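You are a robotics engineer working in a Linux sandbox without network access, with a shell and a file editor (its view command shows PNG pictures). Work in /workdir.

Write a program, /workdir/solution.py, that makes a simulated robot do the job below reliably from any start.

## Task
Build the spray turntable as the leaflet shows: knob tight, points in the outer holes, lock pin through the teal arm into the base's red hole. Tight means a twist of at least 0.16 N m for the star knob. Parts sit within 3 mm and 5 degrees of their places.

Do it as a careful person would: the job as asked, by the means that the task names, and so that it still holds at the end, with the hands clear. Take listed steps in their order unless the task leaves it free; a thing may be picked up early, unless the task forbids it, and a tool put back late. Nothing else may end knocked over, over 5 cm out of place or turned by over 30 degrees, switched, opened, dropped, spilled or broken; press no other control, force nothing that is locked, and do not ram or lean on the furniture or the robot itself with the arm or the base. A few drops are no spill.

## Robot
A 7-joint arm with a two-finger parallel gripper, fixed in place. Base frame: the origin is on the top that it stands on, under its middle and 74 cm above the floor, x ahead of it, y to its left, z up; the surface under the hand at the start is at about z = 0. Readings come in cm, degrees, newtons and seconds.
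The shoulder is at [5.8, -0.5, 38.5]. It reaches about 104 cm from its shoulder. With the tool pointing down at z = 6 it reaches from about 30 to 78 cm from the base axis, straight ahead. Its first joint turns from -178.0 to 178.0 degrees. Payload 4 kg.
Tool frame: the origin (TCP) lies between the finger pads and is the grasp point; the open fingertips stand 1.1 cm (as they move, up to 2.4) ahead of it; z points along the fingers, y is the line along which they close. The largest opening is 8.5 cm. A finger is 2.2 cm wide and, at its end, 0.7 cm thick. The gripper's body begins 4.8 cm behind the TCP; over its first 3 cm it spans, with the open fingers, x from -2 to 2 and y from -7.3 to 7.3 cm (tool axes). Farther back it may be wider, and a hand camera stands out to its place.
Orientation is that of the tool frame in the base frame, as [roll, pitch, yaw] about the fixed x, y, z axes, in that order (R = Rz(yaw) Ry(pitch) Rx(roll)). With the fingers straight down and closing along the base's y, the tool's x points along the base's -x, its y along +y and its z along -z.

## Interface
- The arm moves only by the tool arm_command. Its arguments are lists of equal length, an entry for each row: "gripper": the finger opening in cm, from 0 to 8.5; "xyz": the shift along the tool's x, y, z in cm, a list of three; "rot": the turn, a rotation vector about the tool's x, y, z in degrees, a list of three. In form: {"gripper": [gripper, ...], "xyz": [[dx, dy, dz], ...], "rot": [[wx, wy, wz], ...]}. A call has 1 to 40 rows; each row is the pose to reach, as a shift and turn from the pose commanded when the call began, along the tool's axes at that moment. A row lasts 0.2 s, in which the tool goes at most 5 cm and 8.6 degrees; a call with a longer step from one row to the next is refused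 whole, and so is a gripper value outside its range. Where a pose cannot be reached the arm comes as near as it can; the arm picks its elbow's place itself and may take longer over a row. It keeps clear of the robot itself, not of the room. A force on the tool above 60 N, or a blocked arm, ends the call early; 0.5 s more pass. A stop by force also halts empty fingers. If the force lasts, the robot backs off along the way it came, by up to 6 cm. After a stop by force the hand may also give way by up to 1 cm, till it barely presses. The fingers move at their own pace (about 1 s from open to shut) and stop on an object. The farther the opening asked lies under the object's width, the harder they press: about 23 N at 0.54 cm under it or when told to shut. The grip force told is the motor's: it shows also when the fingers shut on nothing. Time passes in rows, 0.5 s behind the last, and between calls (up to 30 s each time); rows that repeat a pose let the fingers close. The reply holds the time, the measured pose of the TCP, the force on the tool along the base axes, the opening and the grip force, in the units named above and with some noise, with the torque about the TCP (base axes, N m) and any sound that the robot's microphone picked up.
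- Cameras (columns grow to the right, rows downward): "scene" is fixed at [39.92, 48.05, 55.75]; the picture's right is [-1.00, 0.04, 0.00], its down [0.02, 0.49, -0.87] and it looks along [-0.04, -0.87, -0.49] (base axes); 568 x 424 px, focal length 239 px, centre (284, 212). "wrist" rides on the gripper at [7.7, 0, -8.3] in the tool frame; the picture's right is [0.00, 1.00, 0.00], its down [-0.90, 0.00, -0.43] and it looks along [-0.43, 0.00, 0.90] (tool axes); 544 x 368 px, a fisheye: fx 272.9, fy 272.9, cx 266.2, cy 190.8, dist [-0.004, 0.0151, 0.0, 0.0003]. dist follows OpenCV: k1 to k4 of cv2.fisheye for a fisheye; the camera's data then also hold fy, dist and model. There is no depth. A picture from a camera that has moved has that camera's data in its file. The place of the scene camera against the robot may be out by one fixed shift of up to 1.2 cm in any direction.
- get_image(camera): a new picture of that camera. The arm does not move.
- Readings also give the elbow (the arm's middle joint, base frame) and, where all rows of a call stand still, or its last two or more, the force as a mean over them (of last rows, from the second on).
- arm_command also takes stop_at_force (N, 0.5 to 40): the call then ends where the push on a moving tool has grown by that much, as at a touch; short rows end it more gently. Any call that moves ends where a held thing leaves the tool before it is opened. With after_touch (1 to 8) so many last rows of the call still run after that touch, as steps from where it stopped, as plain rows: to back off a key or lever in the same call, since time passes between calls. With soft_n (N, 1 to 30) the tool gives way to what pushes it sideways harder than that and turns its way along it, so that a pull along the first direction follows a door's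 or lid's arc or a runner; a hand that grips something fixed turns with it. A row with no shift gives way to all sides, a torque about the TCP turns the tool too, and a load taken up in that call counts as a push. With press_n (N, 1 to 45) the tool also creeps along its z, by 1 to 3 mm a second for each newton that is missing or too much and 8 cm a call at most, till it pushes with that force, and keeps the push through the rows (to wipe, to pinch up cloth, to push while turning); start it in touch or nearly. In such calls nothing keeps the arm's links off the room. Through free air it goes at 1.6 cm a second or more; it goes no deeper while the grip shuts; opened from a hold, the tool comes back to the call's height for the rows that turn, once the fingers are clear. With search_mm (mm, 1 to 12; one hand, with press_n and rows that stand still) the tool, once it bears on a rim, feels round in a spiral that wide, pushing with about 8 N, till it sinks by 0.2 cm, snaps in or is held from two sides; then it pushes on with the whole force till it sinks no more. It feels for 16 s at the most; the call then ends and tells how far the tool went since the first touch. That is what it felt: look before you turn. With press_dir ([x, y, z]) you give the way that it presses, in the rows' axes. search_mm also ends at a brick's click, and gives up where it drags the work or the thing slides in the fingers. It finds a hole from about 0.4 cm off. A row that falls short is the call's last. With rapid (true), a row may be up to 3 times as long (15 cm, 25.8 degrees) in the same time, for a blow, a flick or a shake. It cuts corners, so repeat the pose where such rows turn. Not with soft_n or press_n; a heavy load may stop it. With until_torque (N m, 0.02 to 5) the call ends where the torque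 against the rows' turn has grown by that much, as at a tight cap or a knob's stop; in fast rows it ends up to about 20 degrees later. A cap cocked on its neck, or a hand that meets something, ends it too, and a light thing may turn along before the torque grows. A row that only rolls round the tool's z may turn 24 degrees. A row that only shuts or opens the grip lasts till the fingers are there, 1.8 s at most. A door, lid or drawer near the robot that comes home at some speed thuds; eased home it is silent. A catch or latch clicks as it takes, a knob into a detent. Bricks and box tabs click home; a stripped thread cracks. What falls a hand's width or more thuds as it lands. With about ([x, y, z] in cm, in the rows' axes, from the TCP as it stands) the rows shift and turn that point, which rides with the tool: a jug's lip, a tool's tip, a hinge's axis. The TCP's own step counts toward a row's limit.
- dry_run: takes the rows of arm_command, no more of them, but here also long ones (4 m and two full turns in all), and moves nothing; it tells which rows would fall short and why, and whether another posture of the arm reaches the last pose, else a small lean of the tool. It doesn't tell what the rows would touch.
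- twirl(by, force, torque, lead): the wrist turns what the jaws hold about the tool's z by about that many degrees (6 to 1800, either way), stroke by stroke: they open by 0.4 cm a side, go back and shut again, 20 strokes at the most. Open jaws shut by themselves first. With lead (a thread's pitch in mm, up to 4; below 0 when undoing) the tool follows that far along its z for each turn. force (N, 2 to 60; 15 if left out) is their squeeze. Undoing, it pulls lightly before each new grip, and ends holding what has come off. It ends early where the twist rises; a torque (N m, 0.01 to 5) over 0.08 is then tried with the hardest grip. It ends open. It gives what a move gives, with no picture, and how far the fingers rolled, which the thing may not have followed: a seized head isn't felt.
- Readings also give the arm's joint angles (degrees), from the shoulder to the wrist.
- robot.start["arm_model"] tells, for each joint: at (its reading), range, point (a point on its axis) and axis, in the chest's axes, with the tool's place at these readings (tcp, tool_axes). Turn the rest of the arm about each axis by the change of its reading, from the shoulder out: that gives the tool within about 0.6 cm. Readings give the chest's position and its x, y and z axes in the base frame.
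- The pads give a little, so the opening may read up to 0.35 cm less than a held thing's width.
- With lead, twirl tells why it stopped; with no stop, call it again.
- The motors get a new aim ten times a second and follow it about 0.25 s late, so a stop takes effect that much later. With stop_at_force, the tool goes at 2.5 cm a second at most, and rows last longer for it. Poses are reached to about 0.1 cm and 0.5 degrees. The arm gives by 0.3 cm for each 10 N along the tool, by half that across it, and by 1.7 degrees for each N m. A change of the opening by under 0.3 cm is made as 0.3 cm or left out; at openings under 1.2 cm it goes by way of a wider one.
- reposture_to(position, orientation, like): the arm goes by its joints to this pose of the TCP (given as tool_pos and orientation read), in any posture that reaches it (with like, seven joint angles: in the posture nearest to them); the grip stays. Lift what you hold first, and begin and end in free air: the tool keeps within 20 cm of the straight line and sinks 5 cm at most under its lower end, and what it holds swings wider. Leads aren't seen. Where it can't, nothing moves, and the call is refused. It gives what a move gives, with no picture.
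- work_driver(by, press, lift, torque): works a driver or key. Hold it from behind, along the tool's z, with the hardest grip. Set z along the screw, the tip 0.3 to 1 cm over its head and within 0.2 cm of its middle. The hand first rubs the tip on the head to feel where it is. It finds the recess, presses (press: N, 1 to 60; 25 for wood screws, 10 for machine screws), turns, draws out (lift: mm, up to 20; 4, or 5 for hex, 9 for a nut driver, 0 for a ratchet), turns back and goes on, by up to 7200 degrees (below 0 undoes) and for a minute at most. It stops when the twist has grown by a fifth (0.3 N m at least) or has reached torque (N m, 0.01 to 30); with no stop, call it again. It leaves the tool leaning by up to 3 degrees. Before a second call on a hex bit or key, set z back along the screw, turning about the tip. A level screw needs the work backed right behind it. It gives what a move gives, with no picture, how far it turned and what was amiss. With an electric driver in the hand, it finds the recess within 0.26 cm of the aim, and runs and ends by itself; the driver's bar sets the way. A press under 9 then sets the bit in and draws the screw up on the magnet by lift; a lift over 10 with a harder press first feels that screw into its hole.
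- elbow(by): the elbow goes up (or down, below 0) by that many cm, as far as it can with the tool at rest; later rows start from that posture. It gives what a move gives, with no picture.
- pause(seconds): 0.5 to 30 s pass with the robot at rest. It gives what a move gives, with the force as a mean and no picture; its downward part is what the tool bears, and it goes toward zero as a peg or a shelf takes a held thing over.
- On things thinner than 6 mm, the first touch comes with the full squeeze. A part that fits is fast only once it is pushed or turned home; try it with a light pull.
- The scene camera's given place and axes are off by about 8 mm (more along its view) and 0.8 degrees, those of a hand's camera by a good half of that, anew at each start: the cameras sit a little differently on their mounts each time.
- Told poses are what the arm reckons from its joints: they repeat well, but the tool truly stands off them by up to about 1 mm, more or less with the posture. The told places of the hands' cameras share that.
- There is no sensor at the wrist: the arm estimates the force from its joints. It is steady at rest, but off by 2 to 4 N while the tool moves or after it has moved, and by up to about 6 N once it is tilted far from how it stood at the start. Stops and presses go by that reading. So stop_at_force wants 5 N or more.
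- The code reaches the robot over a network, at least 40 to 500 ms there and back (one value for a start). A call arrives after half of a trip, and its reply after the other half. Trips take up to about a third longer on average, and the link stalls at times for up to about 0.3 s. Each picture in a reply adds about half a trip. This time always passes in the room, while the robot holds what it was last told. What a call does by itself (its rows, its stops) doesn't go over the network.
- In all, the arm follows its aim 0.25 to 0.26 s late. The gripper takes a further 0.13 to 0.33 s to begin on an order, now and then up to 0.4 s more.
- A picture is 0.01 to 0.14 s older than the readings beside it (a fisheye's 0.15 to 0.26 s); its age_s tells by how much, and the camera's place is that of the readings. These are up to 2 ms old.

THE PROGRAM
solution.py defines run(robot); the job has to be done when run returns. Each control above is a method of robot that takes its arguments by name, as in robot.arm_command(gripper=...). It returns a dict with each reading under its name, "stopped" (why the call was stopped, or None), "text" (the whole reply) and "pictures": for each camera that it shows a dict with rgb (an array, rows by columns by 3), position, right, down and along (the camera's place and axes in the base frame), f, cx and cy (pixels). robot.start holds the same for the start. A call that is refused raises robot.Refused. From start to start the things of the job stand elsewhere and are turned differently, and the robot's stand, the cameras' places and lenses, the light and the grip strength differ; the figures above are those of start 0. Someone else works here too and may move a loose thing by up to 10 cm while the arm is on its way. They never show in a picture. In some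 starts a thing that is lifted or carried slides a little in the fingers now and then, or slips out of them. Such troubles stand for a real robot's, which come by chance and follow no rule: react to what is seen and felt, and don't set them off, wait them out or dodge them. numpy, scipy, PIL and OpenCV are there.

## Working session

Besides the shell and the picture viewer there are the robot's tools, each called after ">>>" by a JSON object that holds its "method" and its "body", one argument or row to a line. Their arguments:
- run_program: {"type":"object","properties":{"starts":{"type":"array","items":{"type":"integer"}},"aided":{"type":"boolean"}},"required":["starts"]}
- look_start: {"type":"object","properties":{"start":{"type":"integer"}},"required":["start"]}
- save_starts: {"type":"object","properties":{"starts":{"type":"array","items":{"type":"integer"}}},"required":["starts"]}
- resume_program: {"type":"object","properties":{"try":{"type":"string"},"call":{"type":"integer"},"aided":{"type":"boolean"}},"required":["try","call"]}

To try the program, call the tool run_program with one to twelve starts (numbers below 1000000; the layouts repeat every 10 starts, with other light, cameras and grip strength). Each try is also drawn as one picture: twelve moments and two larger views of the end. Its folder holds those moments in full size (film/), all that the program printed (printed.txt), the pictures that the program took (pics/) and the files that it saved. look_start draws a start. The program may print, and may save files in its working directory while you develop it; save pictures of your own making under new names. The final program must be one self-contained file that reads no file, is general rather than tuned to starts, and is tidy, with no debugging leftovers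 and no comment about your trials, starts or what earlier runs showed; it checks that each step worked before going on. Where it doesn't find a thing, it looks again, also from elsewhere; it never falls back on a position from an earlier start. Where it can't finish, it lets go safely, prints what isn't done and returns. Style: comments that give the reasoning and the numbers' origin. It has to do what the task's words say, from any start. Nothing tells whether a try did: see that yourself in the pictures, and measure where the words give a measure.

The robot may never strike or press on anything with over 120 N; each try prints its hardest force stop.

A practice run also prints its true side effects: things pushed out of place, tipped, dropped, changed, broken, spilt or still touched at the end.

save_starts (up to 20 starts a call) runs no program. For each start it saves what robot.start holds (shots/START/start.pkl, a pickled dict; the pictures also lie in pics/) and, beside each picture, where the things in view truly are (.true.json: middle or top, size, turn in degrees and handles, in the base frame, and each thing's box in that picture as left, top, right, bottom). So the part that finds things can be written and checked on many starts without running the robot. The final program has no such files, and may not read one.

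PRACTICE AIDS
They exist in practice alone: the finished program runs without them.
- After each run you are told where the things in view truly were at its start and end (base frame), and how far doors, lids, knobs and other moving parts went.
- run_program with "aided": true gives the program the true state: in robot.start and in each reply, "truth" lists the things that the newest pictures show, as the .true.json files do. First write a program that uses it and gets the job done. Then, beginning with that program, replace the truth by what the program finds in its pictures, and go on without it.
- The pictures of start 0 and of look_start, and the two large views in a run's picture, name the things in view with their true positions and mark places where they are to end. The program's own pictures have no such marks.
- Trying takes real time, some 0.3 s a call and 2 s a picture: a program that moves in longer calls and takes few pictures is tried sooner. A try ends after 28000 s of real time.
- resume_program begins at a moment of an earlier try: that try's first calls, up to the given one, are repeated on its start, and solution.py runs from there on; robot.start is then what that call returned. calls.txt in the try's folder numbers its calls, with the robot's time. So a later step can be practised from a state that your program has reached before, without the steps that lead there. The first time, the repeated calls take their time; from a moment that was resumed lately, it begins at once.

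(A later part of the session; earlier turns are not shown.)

```bash
cd /workdir; cat src/b_vision.py
```

```text
# ---------------------------------------------------------------------------------------------
# Pictures.

# The hand camera's nominal place and axes (right, down, along) on the hand, as the robot tells.
CAMERA_PLACE = np.array([7.68, 0, 8.25])
CAMERA_AXES = np.array([[0, -1, 0], [-0.9027, 0, 0.4303], [-0.4303, 0, -0.9027]]).T


def ramp(value, none, full):
    return np.clip((value - none) / (full - none), 0, 1)


class View:
    """One picture with its camera. The mount (a shift and a turn) corrects the told camera."""

    def __init__(self, picture, mount=np.zeros(6)):
        self.picture = picture
        told = np.array([picture["right"], picture["down"], picture["along"]]).T
        self.told = Rotation.from_matrix(told).as_matrix()
        frame = self.told @ CAMERA_AXES.T
        self.hand = pose_of(picture["position"] - frame @ CAMERA_PLACE, frame)
        self.set_mount(mount)
        rgb = cv2.GaussianBlur(picture["rgb"].astype(np.float32), (0, 0), 0.7) + 4
        rows, columns = np.indices(rgb.shape[:2])
        # The fisheye's picture is black beyond about 63 degrees from its axis.
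        radius = np.hypot(columns - picture["cx"], rows - picture["cy"]) / picture["f"]
        self.hidden = np.uint8((radius > 1.09) & ("dist" in picture))
        self.hidden[[0, -1]] = self.hidden[:, [0, -1]] = 1
        self.rgb = rgb / self.white(rgb)
        self.paints = self.sort_paints()

    def set_mount(self, mount):
        self.place = self.picture["position"] + self.told @ mount[:3]
        self.axes = self.told @ Rotation.from_rotvec(np.radians(mount[3:])).as_matrix()
        return self

    def white(self, rgb):
        """The table is neutral and the brightest large thing in view: it shows the light."""
        colours = rgb[(self.hidden == 0) & (rgb.max(2) < 254) & (rgb.min(2) > 0.75 * rgb.max(2))]
        return np.median(colours[colours[:, 2] >= np.percentile(colours[:, 2], 75)], 0)

    def sort_paints(self):
        """Maps of how much each pixel looks like a paint. Colour ratios don't change with the
        light; each limit lies midway between the ratios of the things that it has to tell apart."""
        r, g, b = np.log(self.rgb).transpose(2, 0, 1)
        red, blue, light = r - g, b - g, (r + g + b) / 3
        warm = ramp(blue, -0.09, -0.18)
        detail = np.abs(light - cv2.GaussianBlur(light, (0, 0), 2.5))
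        return {"teal": ramp(red, -0.2, -0.35),
                "warm": warm,
                "wood": warm * ramp(red, 0.5, 0.35),
                "brass": 10 * ramp(-blue - 2 * red, 0, 0.4) * ramp(blue, -0.14, -0.26),
                "yellow": cv2.dilate(ramp(blue, -0.15, -0.25) * ramp(red, 0.26, 0.18), np.ones((3, 3))),
                "grey": 1 - 0.7 * warm,
                "orange": ramp(red, 0.35, 0.52) * ramp(blue, -0.33, -0.5),
                "red": ramp(red, 0.25, 0.5) * ramp(blue + 0.5 * red, -0.05, 0.1),
                "dark": ramp(light, -0.3, -0.45) * ramp(blue, -0.13, -0.06) * ramp(abs(red), 0.3, 0.2),
                "shade": ramp(light, -0.3, -0.8),
                "print": ramp(cv2.GaussianBlur(detail, (0, 0), 4), 0.012, 0.035)}

    def project(self, points):
        q = (points - self.place) @ self.axes
        lens = self.picture
        if "dist" in lens:
            off_axis = np.hypot(q[..., 0], q[..., 1]) + 1e-9
            angle = np.arctan2(off_axis, q[..., 2])
            scale = angle * np.polyval([*lens["dist"][::-1], 1], angle ** 2) / off_axis
        else:
            scale = 1 / np.maximum(q[..., 2], 1e-3)
        return q[..., :2] * scale[..., None] * [lens["f"], lens.get("fy", lens["f"])] + [lens["cx"], lens["cy"]]

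    def pixels(self, points):
        last = np.array(self.hidden.shape[::-1]) - 1
        uv = np.clip(np.rint(self.project(points)), 0, last).astype(int)
        return uv[..., 0], uv[..., 1], self.hidden[uv[..., 1], uv[..., 0]] == 0

    def hide(self, pose, boxes, margin=2):
        """Mark what these boxes cover in the picture as unknown."""
        for b in boxes:
            points = to_world(pose, box_skin(b, max(b[3:6]) / 8))
            points = points[(points - self.place) @ self.axes[:, 2] > 0.5]
            if len(points) > 2:
                hull = cv2.convexHull(np.int32(np.clip(self.project(points), -3000, 3000)))
                cv2.fillConvexPoly(self.hidden, hull, 1)
                cv2.polylines(self.hidden, [hull], True, 1, 2 * margin)

    def outline(self, model, pose, covers):
        """Points of the model that should show as edges, and their normals in the picture."""
        def pixel(points):
            return self.project(to_world(pose, points))

        top, way, out, wall = np.split(model.edges, [3, 6, 9], 1)
        foot = top - np.abs(wall) * UP
        way = pixel(top + 0.01 * way) - pixel(top)
        # A wall that faces the camera ends at its foot; its top blurs into that unless it is tall.
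        facing = (np.sum(out * (to_local(pose, self.place) - top), 1) > 0) & (wall[:, 0] != 0)
        (du, dv), (wu, wv) = (pixel(foot) - pixel(top)).T, way.T
        crisp = ~facing | (np.abs(du * wv - dv * wu) > 3 * np.hypot(wu, wv)) & (wall[:, 0] > 0)
        points, ways = [top[crisp], foot[facing]], [way[crisp], way[facing]]
        hulls = [cv2.convexHull(np.float32(pixel(body)), returnPoints=False)[:, 0] for body in model.hulls]
        for body, hull in zip(model.hulls, hulls):
            loop = body[[*hull, hull[0]]]
            run = np.cumsum([0, *np.linalg.norm(np.diff(pixel(loop), axis=0), axis=1)])
            at = np.arange(0.5, run[-1] - 0.5, 2.0)
            here, onward = (np.stack([np.interp(s, run, c) for c in loop.T], 1) for s in (at, at + 0.4))
            free = np.ones(len(at), bool)
            for other, corners in zip(model.hulls, hulls):
                if other is not body:
                    polygon = np.float32(pixel(other[corners]))
                    free &= [cv2.pointPolygonTest(polygon, tuple(p), True) < -1.5 for p in pixel(here)]
            points.append(here[free])
            ways.append((pixel(onward) - pixel(here))[free])
        points, ways = np.vstack(points), np.vstack(ways)
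        world = to_world(pose, points)
        seen = self.pixels(world)[2]
        sight = self.place - world
        sight /= np.linalg.norm(sight, axis=1, keepdims=True)
        rays = world[:, None] + sight[:, None] * np.arange(0.6, 12, 0.5)[:, None]
        for thing in covers:
            seen &= thing.distance(rays).min(1) > 0.1
        normals = ways[:, ::-1] * [1, -1] / (np.linalg.norm(ways, axis=1, keepdims=True) + 1e-12)
        return points[seen], normals[seen]

    def edge_offsets(self, pixels, normals, reach):
        """How far along each normal the best edge within reach lies; NaN where there is none."""
        if not len(pixels):
            return np.empty(0)
        steps = np.arange(-reach - 1, reach + 1.01, 0.25)
        across = pixels[:, None] + steps[:, None] * normals[:, None]
        beside = normals[:, None, ::-1] * [1, -1]
        profile = np.mean([cv2.remap(self.rgb, np.float32(across + k * beside), None, cv2.INTER_CUBIC,
                                     borderMode=cv2.BORDER_REPLICATE) for k in (-1, 0, 1)], 0)
        slope = np.linalg.norm(profile[:, 4:] - profile[:, :-4], axis=-1)
        before, at, after, steps = slope[:, :-2], slope[:, 1:-1], slope[:, 2:], steps[3:-3]
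        # A step of 2.5 % of the table's brightness per pixel stands clear of the cameras' grain.
        peaks = (at >= before) & (at > after) & (at > 0.025)
        merit = peaks * np.sqrt(at) * np.exp(-0.5 * (steps / reach) ** 2)
        best = np.arange(len(merit)), merit.argmax(1)
        bend = np.minimum(before[best] - 2 * at[best] + after[best], -1e-9)
        return np.where(merit[best] > 0, steps[best[1]] + 0.125 * (before[best] - after[best]) / bend, np.nan)


def likeness(model, poses, views):
    """From 0 to 1: how well the paints in the pictures agree with the model at each pose."""
    if len(poses) > 4000:
        return np.concatenate([likeness(model, part, views) for part in np.array_split(poses, 2)])
    total, count, spots = np.zeros(len(poses)), np.zeros(len(poses)), 0
    for paint, pairs in model.spots.items():
        points = to_world(poses, pairs.reshape(-1, 3))
        spots += len(pairs)
        for view in views:
            column, row, seen = view.pixels(points)
            values = view.paints[paint][row, column]
            step = np.clip(values[:, ::2] - values[:, 1::2], -1, 1)
            if paint in ("grey", "yellow"):
                # A shiny ring takes on any shade, also that of its ground: any contrast counts.
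                colours = view.rgb[row, column]
                contrast = np.linalg.norm(colours[:, ::2] - colours[:, 1::2], axis=-1)
                step = values[:, ::2] * ramp(contrast, 0.04, 0.2)
            seen = seen[:, ::2] & seen[:, 1::2]
            total += (step * seen).sum(1)
            count += seen.sum(1)
    # A thing of which little is in view earns little.
    return total / np.maximum(count, 0.55 * spots)


def polish(model, pose, views, steps):
    """Climb to the best likeness nearby, by these steps (see moved) and then by finer ones."""
    moves = np.array(list(itertools.product(*[(0, -s, s) if s else (0,) for s in steps])))
    for scale in (1, 1, 0.5, 0.5, 0.25):
        poses = np.array([moved(pose, *move) for move in moves * scale])
        scores = likeness(model, poses, views)
        pose = poses[scores.argmax()]
    return scores.max(), pose


def search(model, views, middle, radius, others):
    """The likeliest poses of the model within a radius, best first, as (likeness, pose)."""
    ticks = np.arange(-int(radius / model.grain), int(radius / model.grain) + 1) * model.grain
    places = np.stack(np.meshgrid(ticks, ticks, [0.0]), -1).reshape(-1, 3)
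    places = places[np.linalg.norm(places, axis=1) <= radius] + [*middle[:2], 0]
    floor = support(others, places, model.width / 2) if model.width else np.zeros(len(places))
    if model in BARS:
        floor[:] = 0
    found = []
    for height, lean, lowest, highest in model.rests:
        seeds = (places + (floor + height)[:, None] * UP)[(floor >= lowest) & (floor <= highest)]
        for thing in others:
            if not thing.seat or thing.model in (POINT, PIN, KNOB, NYLON):
                if bool(thing.model.width) == bool(model.width):
                    seeds = seeds[apart(seeds, thing.pose) > 1.8]
            if thing.model is BASE and model in RINGS:
                seeds = seeds[apart(seeds, thing.pose) > 3]
            if thing.model in (STAND, LEAFLET):
                seeds = seeds[thing.distance(seeds) > -0.5]
        period = 360 if lean else model.period
        turn = 10 if model.grain > 1 else 20
        paint = next(iter(model.spots))
        if model not in RINGS:
            # Only places with some of the paint about them are worth the full test.
            about = seeds[:, None] + model.spots[paint][::4, :3].clip(-2.5, 2.5) * [1, 1, 0]
            hits = np.zeros(len(seeds))
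            for view in views:
                column, row, seen = view.pixels(about)
                hits = np.maximum(hits, (view.paints[paint][row, column] * seen).mean(1))
            seeds = seeds[hits > 0.25]
        poses = np.array([[*seed, heading, lean] for seed in seeds for heading in range(0, period or 1, turn)])
        scores = likeness(model, poses, views) if len(poses) else np.zeros(1)
        for _ in range(3):
            if scores.max() > 0.15:
                best = poses[scores.argmax()]
                step = model.grain / 2
                found.append(polish(model, best, views, (step, step, 0, turn / 3 * bool(period), 0)))
                scores[apart(poses, best) < 3 * model.grain + 1] = 0
    return sorted(found, key=lambda pair: -pair[0])


def find_leaflet(views, base):
    """The leaflet stands near the work and faces it. Returns its pose and its outline's share."""
    poses = np.array([[*(base[:3] + level(side) * distance), side + 180 + turn, 0]
                      for distance in np.arange(9, 45, 2.0) for side in np.arange(0, 360, 120 / distance)
                      for turn in range(-72, 73, 8)])
    steps = (1.5, 1.5, 0, 5, 0)
    pose = polish(LEAFLET, poses[likeness(LEAFLET, poses, views).argmax()], views, steps)[1]
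    # The lines between its panels look like its sides, so places further along it are tried too.
    starts = [polish(LEAFLET, moved(pose, left=left), views, steps)[1] for left in (0, -4, 4, -8, 8, -12, 12)]
    fits = [fit(LEAFLET, start, views, steps, reaches=(10, 8, 5, 3, 2)) for start in starts]
    return max(fits, key=lambda pair: pair[1] + likeness(LEAFLET, pair[0][None], views)[0])


def settle(scene, spread, covers, reaches):
    """Fit models to the edges in pictures.

    scene(q) lists (view, model, pose) for the unknowns q, which are expected within their spread
    of 0. Returns q and the share of the visible outline that lies within a pixel of an edge.
    """
    q, spread = np.zeros(len(spread)), np.maximum(spread, 1e-4)
    for reach in reaches:
        marks, sought = [], 0
        for view, model, pose in scene(q):
            points, normals = view.outline(model, pose, covers)
            pixels = view.project(to_world(pose, points))
            offsets = view.edge_offsets(pixels, normals, reach)
            found = ~np.isnan(offsets)
            marks.append((points[found], normals[found], (np.sum(pixels * normals, 1) + offsets)[found]))
            sought += len(points)

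        def misfit(q):
            return np.concatenate([np.sum(view.project(to_world(pose, points)) * normals, 1) - edge
                                   for (view, _, pose), (points, normals, edge) in zip(scene(q), marks)])

        error = misfit(q)
        if len(error) < 12:
            return q, 0.0
        slopes = np.stack([misfit(q + step) - error for step in np.eye(len(q)) * 1e-3], 1) * 1e3
        for _ in range(5):
            # Neighbouring edge points err together, so the outline counts as a dozen readings
            # of 0.35 px for each picture. Stray edges are weighted down.
            weight = 100 * len(marks) / len(error) / (1 + (error / max(0.4, reach / 4)) ** 2)
            step = -np.linalg.solve(slopes.T * weight @ slopes + np.diag(spread ** -2.0),
                                    slopes.T @ (weight * error) + q / spread ** 2)
            q, error = q + step, error + slopes @ step
    return q, np.sum(np.abs(error) < 1) / sought


def fit(model, pose, views, spread, covers=(), reaches=(5, 3, 2, 1.5)):
    q, share = settle(lambda q: [(view, model, moved(pose, *q)) for view in views], spread, covers, reaches)
    return moved(pose, *q), share


def best_fit(model, starts, views, spread, covers=()):
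    """Edges only pull from a few pixels off, so several starts are tried; the first is favoured."""
    best = fit(model, starts[0], views, spread, covers)
    for start in starts[1:]:
        if best[1] < 0.93:
            pose, share = fit(model, start, views, spread, covers)
            best = (pose, share) if share > best[1] + 0.03 else best
    return best


def measure(model, seed, views, others):
    """Fit a loose thing. One that has fallen may lie propped on another, so it is also tried
    raised and tilted, which has to fit clearly better."""
    covers = [other for other in others if other.model in (BLOCK, BASE)]
    turn = 6 * bool(model.period or abs(seed[4]) > 3)
    shifts = [(0, 0)]
    if not model.width:
        shifts += [(-0.6, 0), (0.6, 0), (0, -1), (0, 1), (-1.3, 0), (1.3, 0)]
    elif model in BARS:
        shifts += [(-0.6, 0), (0.6, 0)]
    elif len(views) == 1:
        shifts += [(-0.12, 0), (0.12, 0), (0, -0.12), (0, 0.12)]
    starts = [moved(seed, *shift) for shift in shifts]
    pose, share = best_fit(model, starts, views, (0.5, 0.5, 0, turn, 0), covers)
    propped = pose, 0
    if model in BARS and share < 0.9:
        starts = [moved(pose, up=up, lean=lean) for up, lean in ((0, 0), (1, 3), (1, -3), (2, 7), (2, -7))]
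        propped = best_fit(model, starts, views, (0.5, 0.5, 1, turn, 4), covers)
    elif model in RINGS and share < 0.8 and len(views) == 1:
        # A ring can only tilt where something higher is under its rim than under its middle.
        if support(others, pose[None, :3], model.width / 2 + 0.3) > support(others, pose[None, :3], 0.1):
            starts = [np.array([*seed[:3], heading, 15]) for heading in range(0, 360, 45)]
            propped = best_fit(model, [seed] * bool(seed[4]) + starts, views, (0.5, 0.5, 0.7, 40, 12), covers)
    # A ring that is nearly level, but at another height, would only be a ring of another size.
    if propped[1] > share + 0.12 and (model in BARS or abs(propped[0][4]) > 10):
        return propped
    return pose, share


def calibrate(views, openings, base):
    """The hand camera's true mount. The pads, which ride with it, fix its place; the base, seen
    from afar at several headings, fixes its turn."""
    fingers = [finger_model(opening) for opening in openings]
    # A shift of the camera looks like the opposite shift of the fingers.
    ticks = np.arange(-1.3, 1.31, 0.07)
    shifts = np.array(list(itertools.product(ticks, ticks, np.arange(-1.8, 1.81, 0.3))))
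    scores = sum(likeness(model, view.hand - np.pad(shifts @ view.told.T, ((0, 0), (0, 2))), [view])
                 for view, model in zip(views, fingers))
    rough = np.array([*shifts[scores.argmax()], 0, 0, 0])

    def pads(q):
        return [(copy.copy(view).set_mount(rough + q[:6]), model, view.hand) for view, model in zip(views, fingers)]

    def pads_and_base(q):
        return pads(q) + [(view, BASE, moved(base, q[6], q[7], 0, q[8])) for view, _, _ in pads(q)]

    q, share = settle(pads, [0.4, 0.4, 0.6, 0.5, 0.5, 0.5], (), (5, 4, 3, 2))
    rough = rough + q
    base = polish(BASE, base, [view.set_mount(rough) for view in views], (0.5, 0.5, 0, 5, 0))[1]
    q, _ = settle(pads_and_base, [0.4, 0.4, 0.4, 0.8, 0.8, 0.8, 1, 1, 10], (), (6, 4, 3, 2, 1.5, 1.5))
    return rough + q[:6], share
```

```bash
cd /workdir; cat src/c_ways.py src/d_arm.py | head -c 29000
```

```text
# ---------------------------------------------------------------------------------------------
# Ways for the hand.

SHOULDER = np.array([6.0, 0.0, 38.5])
UPPER_ARM, FOREARM, WRIST = 42.08, 31.43, 30.95   # from the robot's arm model
CARRY = 9.5                                       # clears the stud and all loose things by over 1 cm
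CORNERS = np.array(list(itertools.product((-1, 1), repeat=3)))
SPARE = 1.3                                       # the jaws open this much wider than the part
OVERHANG = 7.5                                    # gripped further off its middle, an arm tips in the pads


def bearing(points):
    return np.degrees(np.arctan2(points[..., 1], points[..., 0] - SHOULDER[0]))


def posture(hands):
    """The seven joint angles, roughly, with the elbow straight up."""
    wrist = hands[..., :3] + WRIST * axes(hands)[..., 2]
    span = np.linalg.norm(wrist - SHOULDER, axis=-1)

    def corner(a, b, opposite):
        return np.degrees(np.arccos(np.clip((a ** 2 + b ** 2 - opposite ** 2) / (2 * a * b), -1, 1)))

    swing = bearing(wrist)
    roll = wrap(hands[..., 3] - swing)
    shoulder = np.degrees(np.arccos((wrist[..., 2] - SHOULDER[2]) / span)) - corner(UPPER_ARM, span, FOREARM)
    elbow = 180 - corner(UPPER_ARM, FOREARM, span)
    bend = 180 - shoulder - elbow - hands[..., 4] * np.cos(np.radians(roll))
    return np.stack([swing, shoulder, 0 * span, elbow, 0 * span, bend, roll], -1)


def strain(hands, slack=0):
    """A cost that favours an upright hand and joints in mid range; infinite near their ends."""
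    swing, _, _, elbow, _, bend, roll = np.moveaxis(np.abs(posture(hands)), -1, 0)
    fine = (elbow > 24 - 4 * slack) & (elbow < 142.5 + slack) & (bend < 110 + 2 * slack) & (roll < 150 + 3 * slack) & (swing < 170)
    cost = np.abs(hands[..., 4]) + hands[..., 4] ** 2 / 50 + roll ** 2 / 1000
    return np.where(fine, cost + np.maximum(34 - elbow, 0) + np.maximum(elbow - 137, 0), np.inf)


def sweep(way, step=3.0):
    """Poses along a list of waypoints. They swing about the first joint, so the wrist never
    winds up. A step of 3 cm and 7 degrees is well within what a row may do."""
    way = np.array(way)
    side = bearing(way)
    polar = np.stack([apart(way, SHOULDER), side, way[:, 2], wrap(way[:, 3] - side), way[:, 4]], 1)
    rows = [polar[:1]]
    for a, b in zip(polar, polar[1:]):
        out, swing, rise, roll, lean = b - a
        length = np.linalg.norm([out, rise, np.radians(swing) * max(a[0], b[0])])
        count = int(max(length / step, np.hypot(swing + roll, lean) / 7)) + 1
        rows.append(np.linspace(a, b, count + 1)[1:])
    out, side, z, roll, lean = np.vstack(rows).T
    return np.column_stack([SHOULDER[:2] + out[:, None] * level(side)[:, :2], z, side + roll, lean])


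def at_height(pose, z):
    return np.array([*pose[:2], z, *pose[3:]])


# Above the palm: the camera's housing, the wrist and the module on it.
CAMERA_SKIN = box_skin(box(3.8, 10.5, -2.2, 2.2, 7, 12), 2.5)
WRIST_SKIN = np.vstack([CAMERA_SKIN, box_skin(drum(4.7, 14, 35), 2.5), box_skin(drum(5, 14, 24, x=4), 2.5)])


@functools.lru_cache
def hand_skin(opening):
    return np.vstack([finger_model(opening).skin, WRIST_SKIN])


def load_skin(thing, hold):
    return to_world(hold, thing.model.skin)


def whole_skin(opening, thing, hold):
    return hand_skin(opening) if hold is None else np.vstack([hand_skin(opening), load_skin(thing, hold)])


def tips(hold):
    return abs(to_local(hold, -1.5 * UP)[0]) > OVERHANG


def kind_of(hold):
    return tuple(hold.round(1))


@functools.lru_cache
def holds_for(model, tilt):
    """The ways to hold a thing that lies with this lean, as (costs, holds)."""
    lying = abs(tilt) > 45
    # An arm is best gripped just clear of its notch, with the camera over its bore.
    offsets = [side * x for x in (4, 5.5, 7, 9, 11, 13, 15) for side in (1, -1)] if model in BARS else [0]
    options = []
    # With the least bite, the fingertips clear the table under the thinnest ring by 0.1 cm.
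    bites = model.bite, 0.65 * model.bite, max(0.35 * model.bite, 0.2), 0.1
    for lean, offset, bite in itertools.product(range(-40, 86 if lying else 46, 5), offsets, bites):
        # A leaning pad reaches lowest with one corner, so the part goes towards that corner.
        aside = -0.45 * np.clip(lean / 20, -1, 1)
        for shift in {aside, aside * (not lying)}:
            spot = np.array([shift, 0, bite - tip_reach(model.width), 0, tilt - lean])
            cost = 9 * abs(offset) + 4 * max(-offset, 0) + 60 * (1 - bite / model.bite) + lying * spot[4] ** 2 / 50
            if -50 < -spot[4] < 86 or lying and abs(lean) < 30:
                options.append((cost, [*to_world(spot, [[offset, 0, 0]])[0], *spot[3:]]))
    return tuple(map(np.array, zip(*options)))


class Seat:
    """A part's place: at this height, so far along the thing that takes it, turned so against it
    (None: any way). The part's lower end enters at the mouth; it may fall the last drop cm."""

    def __init__(self, anchor, height, mouth, drop=0.0, along=0.0, turn=None):
        self.anchor, self.height, self.mouth = anchor, height, mouth
        self.drop, self.along, self.turn = drop, along, turn

    def pose(self, heading):
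        """The seated part's pose, as near to this heading as it may be."""
        pose = at_height(moved(self.anchor.pose, self.along), self.height)
        if self.turn is None:
            pose[3:] = heading, 0
        else:
            pose[3] += self.turn
            pose = pose if abs(wrap(pose[3] - heading)) <= 90 else flipped(pose)
        return pose

    def poses(self):
        headings = range(0, 360, 15) if self.turn is None else self.anchor.pose[3] + self.turn + np.array([0, 180])
        return np.array([self.pose(heading) for heading in headings])


class Bench:
    """All things of the work place, as far as they are known, and the ways between them."""

    def __init__(self):
        self.things = [Thing(STAND, np.zeros(5))]

    def add(self, model):
        self.things.append(Thing(model))
        return self.things[-1]

    def known(self, *but):
        return [thing for thing in self.things if thing.pose is not None and thing not in but]

    def gaps(self, hands, skin, but=None):
        """For each pose, the skin's distance from the table and from each box, up to 2 cm."""
        points = axes(hands) @ skin.T + hands[:, :3, None]
        lowest, highest = points.min(2), points.max(2)
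        gaps = [np.minimum(lowest[:, 2], 2)]
        for thing in self.known(but):
            boxes = np.array(thing.model.boxes)
            corners = to_world(thing.pose, boxes[:, None, :3] + boxes[:, None, 3:6] * CORNERS)
            for b, low, high in zip(boxes, corners.min(1) - 2, corners.max(1) + 2):
                gap = np.full(len(hands), 2.0)
                near = np.flatnonzero(((highest > low) & (lowest < high)).all(1))
                if len(near):
                    x, y, z = points[near].swapaxes(0, 1)
                    which, k = np.nonzero((z < high[2]) & (x > low[0]) & (x < high[0]) & (y > low[1]) & (y < high[1]))
                    np.minimum.at(gap, near[which], box_distance(b, to_local(thing.pose, points[near[which], :, k])))
                gaps.append(gap - 0.5 * (thing.model is STAND))
        return np.stack(gaps, 1)

    def passable(self, way, opening, thing, hold, margin):
        """The hand and its load keep the margin all the way, unless the way ends nearer than that."""
        hands = sweep(way, 1.5)
        if np.isinf(strain(hands[2:], 1)).any():
            return False
        for skin in [hand_skin(opening)] + ([] if hold is None else [load_skin(thing, hold)]):
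            gaps = self.gaps(hands, skin, thing)
            ends = gaps[[0, -1]].min(0)
            # The boxes have no holes, so a peg that ends in one passes deeper on its way.
            if (gaps < np.minimum(ends - 0.05 - (ends < -0.05), margin)).any():
                return False
        return True

    def way_up(self, hand, opening, thing, hold):
        """From low down to carrying height; from under the stand's plate it leads sideways first."""
        lowest = to_world(hand, whole_skin(opening, thing, hold))[:, 2].min()
        top = moved(hand, up=max(CARRY - lowest, 0))
        ways = [[hand, top]]
        if hold is not None and lowest < 0.5:
            ways += [[hand, moved(hand, up=0.5), moved(hand, *shift, 0.5), moved(top, *shift)]
                     for length in (3, 6, 9, 12) for shift in length * level(np.arange(0, 360, 45))[:, :2]]
        return next((way for way in ways if self.passable(way, opening, thing, hold, 0.6)), None)

    def routes(self, start, goal, opening, thing, hold, hub):
        """Lists of waypoints from start to goal, the lowest first, if need be by way of the hub.
        The last but one is above the goal. An arm that would tip is dragged, not lifted."""
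        if hold is not None and tips(hold) and to_world(start, load_skin(thing, hold))[:, 2].min() < 0.5:
            drag = [start, moved(start, up=0.2), moved(goal, up=0.2), goal]
            if (self.passable(drag, opening, thing, hold, 0.6)
                    and self.passable([goal, moved(goal, up=CARRY)], opening + SPARE, thing, None, 0.6)):
                yield drag
            return
        out = self.way_up(start, opening, thing, hold)
        back = out and self.way_up(goal, opening, thing, hold)
        if not back:
            return
        a, b = out[-1], back[-1]
        middle = [np.array([*hub[:2], max(a[2], b[2]), bearing(hub), lean]) for lean in (a[4], b[4])]
        for rise in (0, 3, 8, 16):
            for vias in ([], [np.array([*a[:3], *b[3:]])], [np.array([*b[:3], *a[3:]])], middle):
                way = [a] + [moved(pose, up=rise) for pose in (a, *vias, b)] + [b]
                if self.passable(way, opening, None if hold is None else thing, hold, 1.3):
                    yield out[:-1] + way + back[-2::-1]

    def grips(self, thing, barred):
        """The grips that have room, the best first, as (hand, hold); but none of the barred kinds."""
        model, pose = thing.model, thing.pose
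        if abs(pose[4]) > 3 or model in BARS:
            poses = [pose, flipped(pose)]
        else:
            poses = [moved(pose, turn=turn) for turn in range(0, 360, model.period or 15)]
        options = [(*holds_for(model, round(pose[4], 1)), pose) for pose in poses]
        costs, holds, hands = map(np.concatenate, zip(*[(c, h, hand_for(pose, h)) for c, h, pose in options]))
        costs += np.maximum(strain(hands), strain(hands + [0, 0, 7, 0, 0]))
        if model in BARS:
            costs[thing.distance(to_world(hands, CAMERA_SKIN)).min(1) < 0.4] = np.inf
        order = [k for k in np.argsort(costs) if np.isfinite(costs[k]) and kind_of(holds[k]) not in barred]
        for batch in np.array_split(order, len(order) // 150 + 1):
            if len(batch):
                tight = self.tightness(hands[batch], model, thing)
                for k in batch[np.argsort(costs[batch] + tight)][:np.isfinite(tight).sum()]:
                    yield hands[k], holds[k]

    def tightness(self, hands, model, but):
        """A cost for want of room beside the jaws, open and shut; infinite where they would touch."""
        skin = np.vstack([hand_skin(model.width), hand_skin(model.width + SPARE)])
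        fine = self.gaps(hands, skin, but).min(1) > 0.07
        cost = np.full(len(hands), np.inf)
        if fine.any():
            # Raised a little, the fingertips no longer count what lies just under them.
            cost[fine] = 25 * np.maximum(0.8 - self.gaps(hands[fine] + [0, 0, 0.5, 0, 0], skin, but).min(1), 0)
        return cost

    def landings(self, thing, hold, seats, slack=0):
        """Where the hand can let go of its load, the best first, as (hand, seat, the load's fall).
        A plan is made without slack, which leaves that for a grip that turns out a little off."""
        options = [(hand_for(moved(pose, up=fall), hold), seat, fall) for seat in seats for pose in seat.poses()
                   for fall in np.arange(0, seat.drop + 0.3 * slack + 0.01, 0.15)
                   if not (seat.anchor.model and tips(hold))]
        hands = np.reshape([option[0] for option in options], (-1, 5))
        costs = strain(hands, slack) + [30 * option[2] for option in options]
        if thing.model in BARS and seats[0].anchor.model:
            # Feeling for the notch tilts the hand by some degrees, for which the elbow needs room.
            costs[posture(hands)[:, 3] > 135 + 6 * slack] = np.inf
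        fine = np.isfinite(costs)
        if fine.any():
            costs[fine] += self.tightness(hands[fine], thing.model, thing)
        return [options[k] for k in np.argsort(costs) if np.isfinite(costs[k])]

    def freedom(self, thing, pose):
        """The share of headings at which the open jaws have room round a small part at this place."""
        opening = thing.model.width + 2 * SPARE
        below = [other for other in self.known(thing) if not other.seat]
        height = support(below, pose[None, :3], 0.4)[0] + tip_reach(opening) + 0.3
        hands = np.array([[*pose[:2], height, heading, 0] for heading in range(0, 180, 30)])
        return np.mean(self.gaps(hands, hand_skin(opening), thing).min(1) > 0.1)

    def pushes(self, thing):
        """Strokes of the shut fingers that bring a loose part into the open, the best first. Each is
        (entry, start, end): the fingers slide in along their length, so they can get under the cross."""
        pose, fingers = thing.pose, hand_skin(0)
        body = to_world(pose, thing.model.skin)
        floor = max(body[:, 2].min(), 0) + (0.3 if abs(pose[4]) > 45 else 0.15)
        options = []
        for side, length in itertools.product(range(0, 360, 15), (4, 6, 8, 11, 14)):
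            ahead = level(side)
            path = np.linspace(pose, pose + [*length * ahead, 0, 0], 9)
            gaps = self.gaps(path, thing.model.skin, thing)
            # A part whose peg is in a hole lies deep in another's box, and can't be pushed.
            if (gaps < np.minimum(gaps[0] - 0.2, 0)).any() or gaps[0].min() < -0.9:
                continue
            freedom = self.freedom(thing, path[-1])
            for turn, lean, left in itertools.product((0, 90, 180, 270), range(-30, 76, 15), (0, 1, -1)):
                # The hand starts with its lowest corner just over the floor, and 0.4 cm behind the part.
                start = np.array([*pose[:3] + left * level(side + 90), side + turn, lean])
                start[2] += floor - to_world(start, fingers)[:, 2].min()
                tips = to_world(start, fingers)
                tips = tips[tips[:, 2] < max(body[:, 2].max(), floor + 0.1)]
                start[:3] -= ahead * ((tips @ ahead).max() - (body @ ahead).min() + 0.4)
                end = start + [*(length + 0.4) * ahead, 0, 0]
                cost = 6 * length - 150 * freedom + 30 * abs(left) + strain(start) + strain(end)
                if freedom and np.isfinite(cost):
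                    options.append((cost, start + [*6 * axes(start)[:, 2], 0, 0], start, end))
        for _, entry, start, end in sorted(options, key=lambda option: option[0]):
            if (self.gaps(sweep([entry, start, end], 1), fingers, thing).min() > 0.05
                    and thing.distance(to_world(sweep([entry, start], 1), fingers)).min() > 0.1):
                yield entry, start, end

    def berths(self, thing):
        """Free places on the table for an arm or a part that lies, the nearest first."""
        here, skin = thing.pose, thing.model.skin
        height, lean = thing.model.rests[-1][:2]
        rest = np.array([*here[:2], height, here[3], np.copysign(lean, here[4])])
        shifts = [(0, 0)] + [length * level(side)[:2] for length in (2, 4, 6, 9, 12, 17, 24) for side in range(0, 360, 30)]
        poses = np.array([moved(rest, *shift, turn=turn) for shift in shifts for turn in range(-180, 180, 12)])
        travel = np.linalg.norm(to_world(poses, skin) - to_world(here, skin), axis=-1).max(1)
        for pose in poses[np.argsort(travel)]:
            way = np.linspace(pose, rest, 8)[:8 if thing.model in BARS else 1]
            gaps = self.gaps(way, skin, thing)[:, 1:]
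            if gaps[0].min() > 0.7 and gaps.min() > -0.05:
                yield pose


# ---------------------------------------------------------------------------------------------
# The robot.

class Arm:
    def __init__(self, robot):
        self.robot, self.reading, self.jaws = robot, robot.start, 8.5

    @property
    def tool(self):
        return Rotation.from_euler("xyz", self.reading["orientation"], degrees=True)

    @property
    def pose(self):
        return pose_of(self.reading["tool_pos"], self.tool.as_matrix() @ AS_TOOL)

    @property
    def opening(self):
        return self.reading["opening"]

    def call(self, control, **arguments):
        try:
            self.reading = control(**arguments)
        except self.robot.Refused as refusal:
            raise Setback(f"the robot refused a move ({refusal})") from None
        return self.reading["stopped"]

    def rows(self, hands):
        back = self.tool.inv()
        turns = back * Rotation.from_matrix(axes(hands) @ AS_TOOL)
        return {"gripper": [self.jaws] * len(hands),
                "xyz": back.apply(hands[:, :3] - self.reading["tool_pos"]).tolist(),
                "rot": turns.as_rotvec(degrees=True).tolist()}

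    def reaches(self, way):
        hands = sweep([self.pose, *way])
        hands = hands[np.linspace(0, len(hands) - 1, min(len(hands), 40)).round().astype(int)]
        try:
            return "would fall short" not in self.robot.dry_run(**self.rows(hands))["text"]
        except self.robot.Refused:
            return False

    def move(self, *way, touch=None):
        """Go along the waypoints. With touch, go slowly, stop at that force and tell whether it came."""
        hands = sweep([self.pose, *way], 0.3 if touch else 3.0)[1:]
        # Two rows at rest let the arm, which follows 0.25 s late, arrive before it is read.
        hands = np.vstack([hands, hands[-1], hands[-1]])
        for part in np.array_split(hands, len(hands) // (30 if touch else 14) + 1):
            stop = self.call(self.robot.arm_command, **self.rows(part), **({"stop_at_force": touch} if touch else {}))
            if stop and touch and "force" in stop:
                return True
            if stop:
                raise Setback(stop)
            if np.linalg.norm(self.pose[:3] - part[-1, :3]) > 1.5:
                raise Setback("the arm fell short of its way")
            if not touch:
                self.keep_elbow_up()
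        return False

    def keep_elbow_up(self):
        """Left to itself, the elbow drifts sideways as the hand turns, and could meet the wall."""
        if abs((self.reading["elbow"] - SHOULDER) @ level(posture(self.pose)[0] + 90)) > 7:
            self.call(self.robot.elbow, by=30)

    def contorted(self):
        """Whether the wrist has flipped over, which halves its useful range."""
        return np.abs(wrap(self.reading["joint angles"] - posture(self.pose))).max() > 90

    def reposture(self, hand):
        """Go to a pose in free air, with the elbow straight up."""
        orientation = Rotation.from_matrix(axes(hand) @ AS_TOOL).as_euler("xyz", degrees=True)
        stop = self.call(self.robot.reposture_to, position=hand[:3].tolist(), orientation=orientation.tolist(),
                         like=posture(hand).tolist())
        if stop:
            raise Setback(stop)

    def set_jaws(self, opening):
        self.jaws = opening
        self.call(self.robot.arm_command, gripper=[opening], xyz=[[0, 0, 0]], rot=[[0, 0, 0]])

    def feel_in(self, force):
        """Press down and feel round for the hole."""
        still = [[0, 0, 0]] * 5
        self.call(self.robot.arm_command, gripper=[self.jaws] * 5, xyz=still, rot=still, press_n=force,
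                  search_mm=3, press_dir=self.tool.inv().apply(-UP).tolist())

    def twist(self, angle, torque, pitch):
        """Screw on what is between the jaws; tell whether the torque was reached."""
        stop = self.call(self.robot.twirl, by=angle, force=15, torque=torque, lead=pitch) or ""
        if "nothing" in stop:
            raise Setback(stop)
        return "torque asked for" in stop

    def picture(self, camera="wrist"):
        return self.robot.get_image(camera=camera)["pictures"][camera]
```

```bash
cd /workdir; head -n 330 src/e_job.py
```

```text
# ---------------------------------------------------------------------------------------------
# The job.

ATTEMPTS = 9
SURE = 1.15       # likeness plus share of the outline; things in plain view reach 1.3 to 2
TOUCH = 7         # N; the force reading is off by up to 4 N while the arm moves
TWIST = 0.3       # N m; well over the 0.16 asked, as the wrist only estimates it
PITCH = 1.25      # mm, of the M8 stud
STROKE = 120      # of the wrist on the knob; longer strokes swing the elbow far out
KNOB_TIGHT = CROSS_TOP + 0.45 + KNOB_DROP
KNOB_SET = KNOB_TIGHT + 0.85   # where it meets the thread, six turns higher


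class Job:
    def __init__(self, robot):
        self.arm, self.bench = Arm(robot), Bench()
        self.base = self.bench.add(BASE)
        # Large and plain things come first: they carry the small ones, and can't be taken for them.
        for model in (BOARD, BLOCK, TEAL, WOOD, KNOB, PIN, POINT, POINT, POINT, POINT, NYLON, RACE, RACE, CAGE):
            self.bench.add(model)
        self.leaflet = self.bench.add(LEAFLET)
        self.board, self.block, self.teal, self.wood, self.knob = self.bench.things[2:7]
        self.mount = np.zeros(6)
        self.load = None               # the thing in the hand
        self.grasp = self.hold = None  # its pose there: as it was gripped, and as last seen
        self.source = None             # the place that it came from
        self.unchecked = None          # (thing, seat): it left the hand there, and is yet to be seen
        self.mistakes = collections.deque(maxlen=2)   # the last finds, as (model, pose), that were of no use

        # Seat heights follow from the hub's and the parts' thicknesses. A ring falls the last
        # bit, since the fingertips reach below it.
        self.lock_hole = Seat(self.teal, CROSS_TOP + 1.0, CROSS_TOP, 0.6, RED_HOLE)
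        holes = [Seat(arm, CROSS_TOP + 0.6, CROSS_TOP, 0.8, side * OUTER_HOLE)
                 for arm in (self.teal, self.wood) for side in (1, -1)]

        def fitting(model, *seats):
            return functools.partial(self.install, model, seats)

        self.steps = {
            "lower bearing race": fitting(RACE, Seat(self.base, HUB_TOP + 0.2, STUD_TOP, 1.2)),
            "roller cage": fitting(CAGE, Seat(self.base, HUB_TOP + 0.65, STUD_TOP, 1.2)),
            "upper bearing race": fitting(RACE, Seat(self.base, HUB_TOP + 1.1, STUD_TOP, 1.2)),
            "teal arm": fitting(TEAL, Seat(self.base, CROSS_TOP - 0.9, STUD_TOP, turn=0)),
            "wooden arm": fitting(WOOD, Seat(self.teal, CROSS_TOP - 0.9, STUD_TOP, turn=90)),
            "nylon washer": fitting(NYLON, Seat(self.base, CROSS_TOP + 0.2, STUD_TOP, 0.45)),
            "star knob": fitting(KNOB, Seat(self.base, KNOB_SET, STUD_TOP)),
            "tightening the knob": self.tighten,
            "lock pin": fitting(PIN, self.lock_hole),
            **{f"painting point {k}": fitting(POINT, *holes) for k in (1, 2, 3, 4)}}
        self.done = {}

    def all(self, model):
        return [thing for thing in self.bench.things if thing.model is model]

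    def fitted(self):
        return [thing for thing in self.bench.things if thing.seat]

    def covers(self, thing):
        return [other for other in self.fitted() + [self.base] if other is not thing]

    def home(self, turn=0.0):
        """From here the hand camera sees the whole work place, and the hand clears the leaflet."""
        return np.array([*self.base.pose[:2], 35, bearing(self.base.pose) + turn, 10])

    # Looking ---------------------------------------------------------------------------------

    def view(self, picture, opening):
        view = View(picture, self.mount)
        view.hide(view.hand, finger_model(opening).boxes)
        view.hide(np.zeros(5), STAND.boxes[1:])
        return view

    def look(self):
        """A picture of the hand camera. The load is measured in it, then blanked out."""
        view = self.view(self.arm.picture(), self.arm.opening)
        if self.load:
            self.check_grip()
            self.measure_hold(view)
            view.hide(self.load.pose, self.load.model.boxes)
        return view

    def find_base(self):
        """The fixed camera shows the base roughly; if the arm is in its way, the arm looks too."""
        pictures = [self.arm.robot.start["pictures"]["scene"]]
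        for side in (0, 60, -60, None):
            found = [pair for picture in pictures
                     for pair in search(BASE, [View(picture)], (30, 0), 70, self.bench.known())]
            likely, self.base.pose = max(found, key=lambda pair: pair[0], default=(0, None))
            if likely > 0.62:
                return
            self.base.pose = None
            if side is not None:
                self.arm.reposture(np.array([*(SHOULDER + 38 * level(side))[:2], 40, side, 10]))
                pictures = [self.arm.picture("scene"), self.arm.picture()]
        raise Setback("the turntable's base is nowhere to be seen")

    def begin(self):
        """Calibrate the hand camera above the base, and find all things in the same pictures."""
        self.arm.move(at_height(self.arm.pose, max(self.arm.pose[2], 36)))
        self.find_base()
        self.arm.reposture(self.home())
        for shift in (0, 25, -25):
            pictures, openings = [], []
            for turn, opening in ((0, 8.5), (60, 5.5), (-60, 2.4)):
                self.arm.set_jaws(opening)
                self.arm.move(self.home(turn + shift))
                pictures.append(self.arm.picture())
                openings.append(self.arm.opening)
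            views = [View(picture) for picture in pictures]
            found = search(BASE, views, self.base.pose, 14, [])
            self.base.pose = found[0][1] if found else self.base.pose
            self.mount, share = calibrate(views, openings, self.base.pose)
            if share > 0.75:
                return self.take_stock(list(map(self.view, pictures, openings)))
        raise Setback("the hand camera doesn't show the fingertips clearly")

    def survey(self, attempt=0):
        """Look all round from above; later attempts look from other places."""
        if not self.travel([self.home()]) or self.arm.contorted():
            self.arm.reposture(self.home())
        spot = moved(self.home(), *((0, 0), (-6, 0), (0, 12), (0, -12))[attempt % 4])
        views = []
        for turn in (0, 60, -60):
            self.travel([moved(spot, turn=turn + (0, 25, -25)[attempt % 3]), self.home(turn)])
            views.append(self.look())
        self.take_stock(views)
        return views

    def take_stock(self, views):
        pose, share = find_leaflet(views, self.base.pose)
        if self.leaflet.pose is None or share > 0.75:
            self.leaflet.pose = pose
        for view in views:
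            view.hide(self.leaflet.pose, LEAFLET.boxes[:-1], 0)
        self.track_turntable(views, 14)
        loose = [thing for thing in self.bench.things[2:-1] if not thing.seat and thing is not self.load]
        # What the load hides is taken to be still there.
        loose = [thing for thing in loose
                 if thing.pose is None or any(view.pixels(thing.pose[:3])[2] for view in views)]
        for thing in loose:
            thing.lose()
        for thing in loose:
            areas = [(self.base.pose, 70)]
            if thing.model in RINGS and self.board.pose is not None:
                areas.insert(0, (self.board.pose, 8))
            for middle, radius in areas:
                merit, pose = self.locate(thing, views, middle, radius, thing.last_seen)
                if merit > SURE:
                    thing.pose = pose
                    break
            if thing.pose is None and not thing.model.width:
                thing.pose = thing.last_seen

    def hover_over(self, place, height, turns=(0, 60, -60, 120, -120)):
        """Leaning by 10 degrees, the camera has the spot under the fingers in mid picture."""
        return self.travel(np.array([*place[:2], height, bearing(place) + turn, lean])
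                           for lean in (10, 30, -10) for turn in turns)

    def seek(self, thing):
        """Look for a missing part from closer by: first where it was, then all round the base."""
        self.mistakes.clear()
        holder = self.board if thing.model in RINGS else self.block
        places = [thing.last_seen, holder.pose, self.base.pose]
        places += [moved(self.base.pose, *shift[:2]) for shift in 27 * level(np.arange(0, 360, 45))]
        best = (0, None)
        for place in places:
            if place is not None and best[0] < SURE + 0.2 and self.hover_over(place, 18):
                view = self.look()
                view.hide(self.leaflet.pose, LEAFLET.boxes[:-1], 0)
                best = max(best, self.locate(thing, [view], place, 22), key=lambda option: option[0])
        if best[0] < SURE:
            raise Setback(f"no loose {thing.model.name} is to be seen")
        thing.pose = best[1]

    def locate(self, thing, views, middle, radius, last=None, model=None):
        """The best pose for a loose thing in this area, with its merit: likeness plus share."""
        model, others = model or thing.model, self.bench.known(thing)
        seeds = [pose for likely, pose in search(model, views, middle, radius, others)[:4] if likely > 0.25]
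        barred = [pose for kind, pose in self.mistakes if kind is model]
        barred += [other.pose for other in others if other.model is model]
        best = (0, None)
        for seed in seeds + ([] if last is None else [last]):
            pose, share = measure(model, seed, views, others)
            # From afar an upright point can pass for one that lies, so that needs more proof.
            merit = likeness(model, pose[None], views)[0] + share - 0.1 * (abs(pose[4]) > 45) * (1 + (pose[2] > 2))
            if merit > best[0] and all(np.linalg.norm(pose[:3] - other[:3]) > 1.2 for other in barred):
                best = merit, pose
        return best

    def track_turntable(self, views, radius=0):
        """Update the base, the cross, which turns freely, and all that is built in."""
        starts, covers = [self.base.pose], self.fitted()
        if radius:
            found = [pose for _, pose in search(BASE, views, self.base.pose, radius, [])]
            # The teal arm hides the red hole; then the base's heading is known from before.
            starts = starts + [np.append(pose[:3], starts[0][3:]) for pose in found] if self.teal.seat else found + starts
        # A load can hide the base. With under a quarter of its rim in view, the last measure stands.
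        if sum(len(view.outline(BASE, self.base.pose, covers)[0]) for view in views) > 30:
            pose, share = best_fit(BASE, starts, views, (0.4, 0.4, 0, 0 if self.teal.seat else 5, 0), covers)
            if share < 0.45:
                raise Setback("the base is not where it was")
            self.base.pose = pose
        if self.teal.seat:
            middle = at_height(self.base.pose, self.teal.pose[2])
            poses = np.array([moved(middle, turn=turn) for turn in range(-90, 90, 2)])
            scores = likeness(TEAL, poses, views)
            if scores.max() > 0.2:
                self.teal.pose = fit(TEAL, poses[scores.argmax()], views, (0.1, 0.1, 0, 3, 0), self.covers(self.teal))[0]
        for model in (RACE, CAGE, WOOD, NYLON, KNOB, PIN, POINT):
            for thing in self.all(model):
                if thing.seat:
                    thing.pose = thing.seat.pose(thing.pose[3])

    def track(self, seat, view):
        """Measure anew the thing that has this seat."""
        anchor = seat.anchor
        if seat.along:
            starts = [moved(anchor.pose, turn=turn) for turn in (0, 1.5, -1.5, 3, -3)]
            pose, share = best_fit(anchor.model, starts, [view], (0.15, 0.15, 0, 2, 0), self.covers(anchor))
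            if share < 0.4:
                raise Setback("the cross is not where it was")
            anchor.pose = pose
        elif anchor.model:
            self.track_turntable([view])

    def spot(self, thing):
        """Measure a loose thing from close by; tell how far it lies from where it was thought."""
        view, model, before = self.look(), thing.model, thing.pose
        merit, pose = self.locate(thing, [view], before, 12 if model in BARS else 3, before)
        rivals = [self.locate(thing, [view], pose, 0.5, pose, other)[0] for other in RINGS
                  if merit and model in RINGS and other is not model]
        if merit < SURE or max(rivals, default=0) > merit + 0.15:
            if model not in BARS:
                self.mistakes.append((model, before))
            thing.lose()
            raise Setback(f"a close look shows no {model.name} where it was")
        if model not in BARS and abs(pose[4]) < 3:
            period = model.period or 1e-9
            pose[3] -= period * round((pose[3] - before[3]) / period)
        thing.pose = pose if abs(wrap(pose[3] - before[3])) <= 90 else flipped(pose)
        if apart(pose, before) > 2:
            raise Setback(f"the {model.name} lies {apart(pose, before):.0f} cm from where it was")
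        turn = np.linalg.norm(axes(thing.pose) - axes(before), axis=0)[0 if model.period else 2]
        return max(np.linalg.norm(pose[:3] - before[:3]), np.degrees(turn) / 8)

    def measure_hold(self, view):
        """The pads fix the load sideways, but it can slide and pivot between them."""
        model, pose = self.load.model, carried(view.hand, self.grasp)
        turn = 1 * (model in BARS)
        near, share = fit(model, pose, [view], (0.15, 0.1, 0.08, turn, 1.5))
        if share < 0.8:
            starts = [polish(model, pose, [view], (0.3, 0, 0.3, 0, 5))[1]]
            starts += [moved(pose, ahead, up=up) for ahead, up in ((0.4, 0), (-0.4, 0), (0, -0.4))]
            starts += [carried(moved(view.hand, lean=lean), self.grasp) for lean in (3, -3)]
            slid, slid_share = best_fit(model, starts, [view], (0.4, 0.1, 0.4, turn, 8))
            # Rounded edges leave the distance in doubt, so only a slide across the picture counts.
            shift = view.project(to_world(slid, model.skin)) - view.project(to_world(pose, model.skin))
            if slid_share > share + 0.15 and np.abs(shift).max() > 4:
                near, share, self.grasp = slid, slid_share, hold_of(view.hand, slid)
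        self.load.pose, self.hold = near, hold_of(view.hand, near)
        return share

    def sits(self, thing, views):
        """Whether the pictures show the part in its seat."""
        model, place = thing.model, thing.seat.pose(thing.pose[3])
        if model is KNOB:
            place = polish(model, place, views, (0, 0, 0, 12, 0))[1]
        pose, share = fit(model, place, views, (0.1, 0.1, 0.3, 3 * bool(model.period), 0), self.covers(thing))
        return (share > 0.55 and share + likeness(model, pose[None], views)[0] > SURE
                and np.all(np.abs(pose - place)[:4] < [0.4, 0.4, 0.33, 10]))

    def confirm(self, thing):
        """See that the part is in its seat, if need be from other sides too."""
        for turns in (None, (60, 120), (-60, -120), (0,)):
            if self.hover_over(thing.pose, 16, turns) if turns else apart(self.arm.pose, thing.pose) < 12:
                view = self.look()
                self.track(thing.seat, view)
                if self.sits(thing, [view]):
                    return True
        return False

    # Handling --------------------------------------------------------------------------------

    def skin(self):
        return whole_skin(self.load.model.width, self.load, self.hold) if self.load else hand_skin(self.arm.jaws)

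    def routes(self, start, goal, thing=None):
        if self.load:
            return self.bench.routes(start, goal, self.load.model.width, self.load, self.hold, self.home())
        opening = thing.model.width + SPARE if thing else self.arm.jaws
        return self.bench.routes(start, goal, opening, thing, None, self.home())

    def travel(self, hands):
        """Go to the first of these poses that has room and can be reached; tell whether there was one."""
        skin = self.skin()
        for hand in hands:
            if self.bench.gaps(hand[None], skin, self.load).min() > 0.7:
                for way in itertools.islice(self.routes(self.arm.pose, hand), 3):
                    if self.arm.reaches(way):
                        self.arm.move(*way)
                        return True
        return False

    def lower(self, hand, force=TOUCH):
        """Go down gently; tell how far above the pose a touch ended that."""
        self.arm.move(hand, touch=force)
        return self.arm.pose[2] - hand[2]

    def rise(self):
        """Go up to carrying height. With a joint at its end, the hand has to lean or slide first."""
        hand, skin, hold = self.arm.pose, self.skin(), self.hold if self.load else None
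        opening = self.load.model.width if self.load else self.arm.jaws
        room = np.minimum(self.bench.gaps(hand[None], skin, self.load), 0.2) - 0.1
        for ahead, lean in itertools.product((0, 3, -3), (0, -10, 10, -20, 20)):
            start = moved(hand, ahead, up=0.5 * bool(ahead or lean), lean=lean)
            way = self.bench.way_up(start, opening, self.load, hold) or [start, moved(start, up=6)]
            if (self.bench.gaps(start[None], skin, self.load) > room).all() and self.arm.reaches(way):
                return self.arm.move(*way)
        self.arm.move(moved(hand, up=6))

    def make_room(self):
        """Where the cross would hit the leaflet, nudge that back, by well under the 5 cm allowed."""
        leaflet = self.leaflet.pose
        cross = np.vstack([to_local(leaflet, to_world(moved(self.base.pose, up=CROSS_TOP - 0.9, turn=turn), TEAL.skin))
                           for turn in (0, 90)])
        gap = np.min(cross[:, 0] - SHEET[0] * cross[:, 2] / SHEET[2], where=np.abs(cross[:, 1]) < 22, initial=9)
        if gap > 0.8:
            return
```

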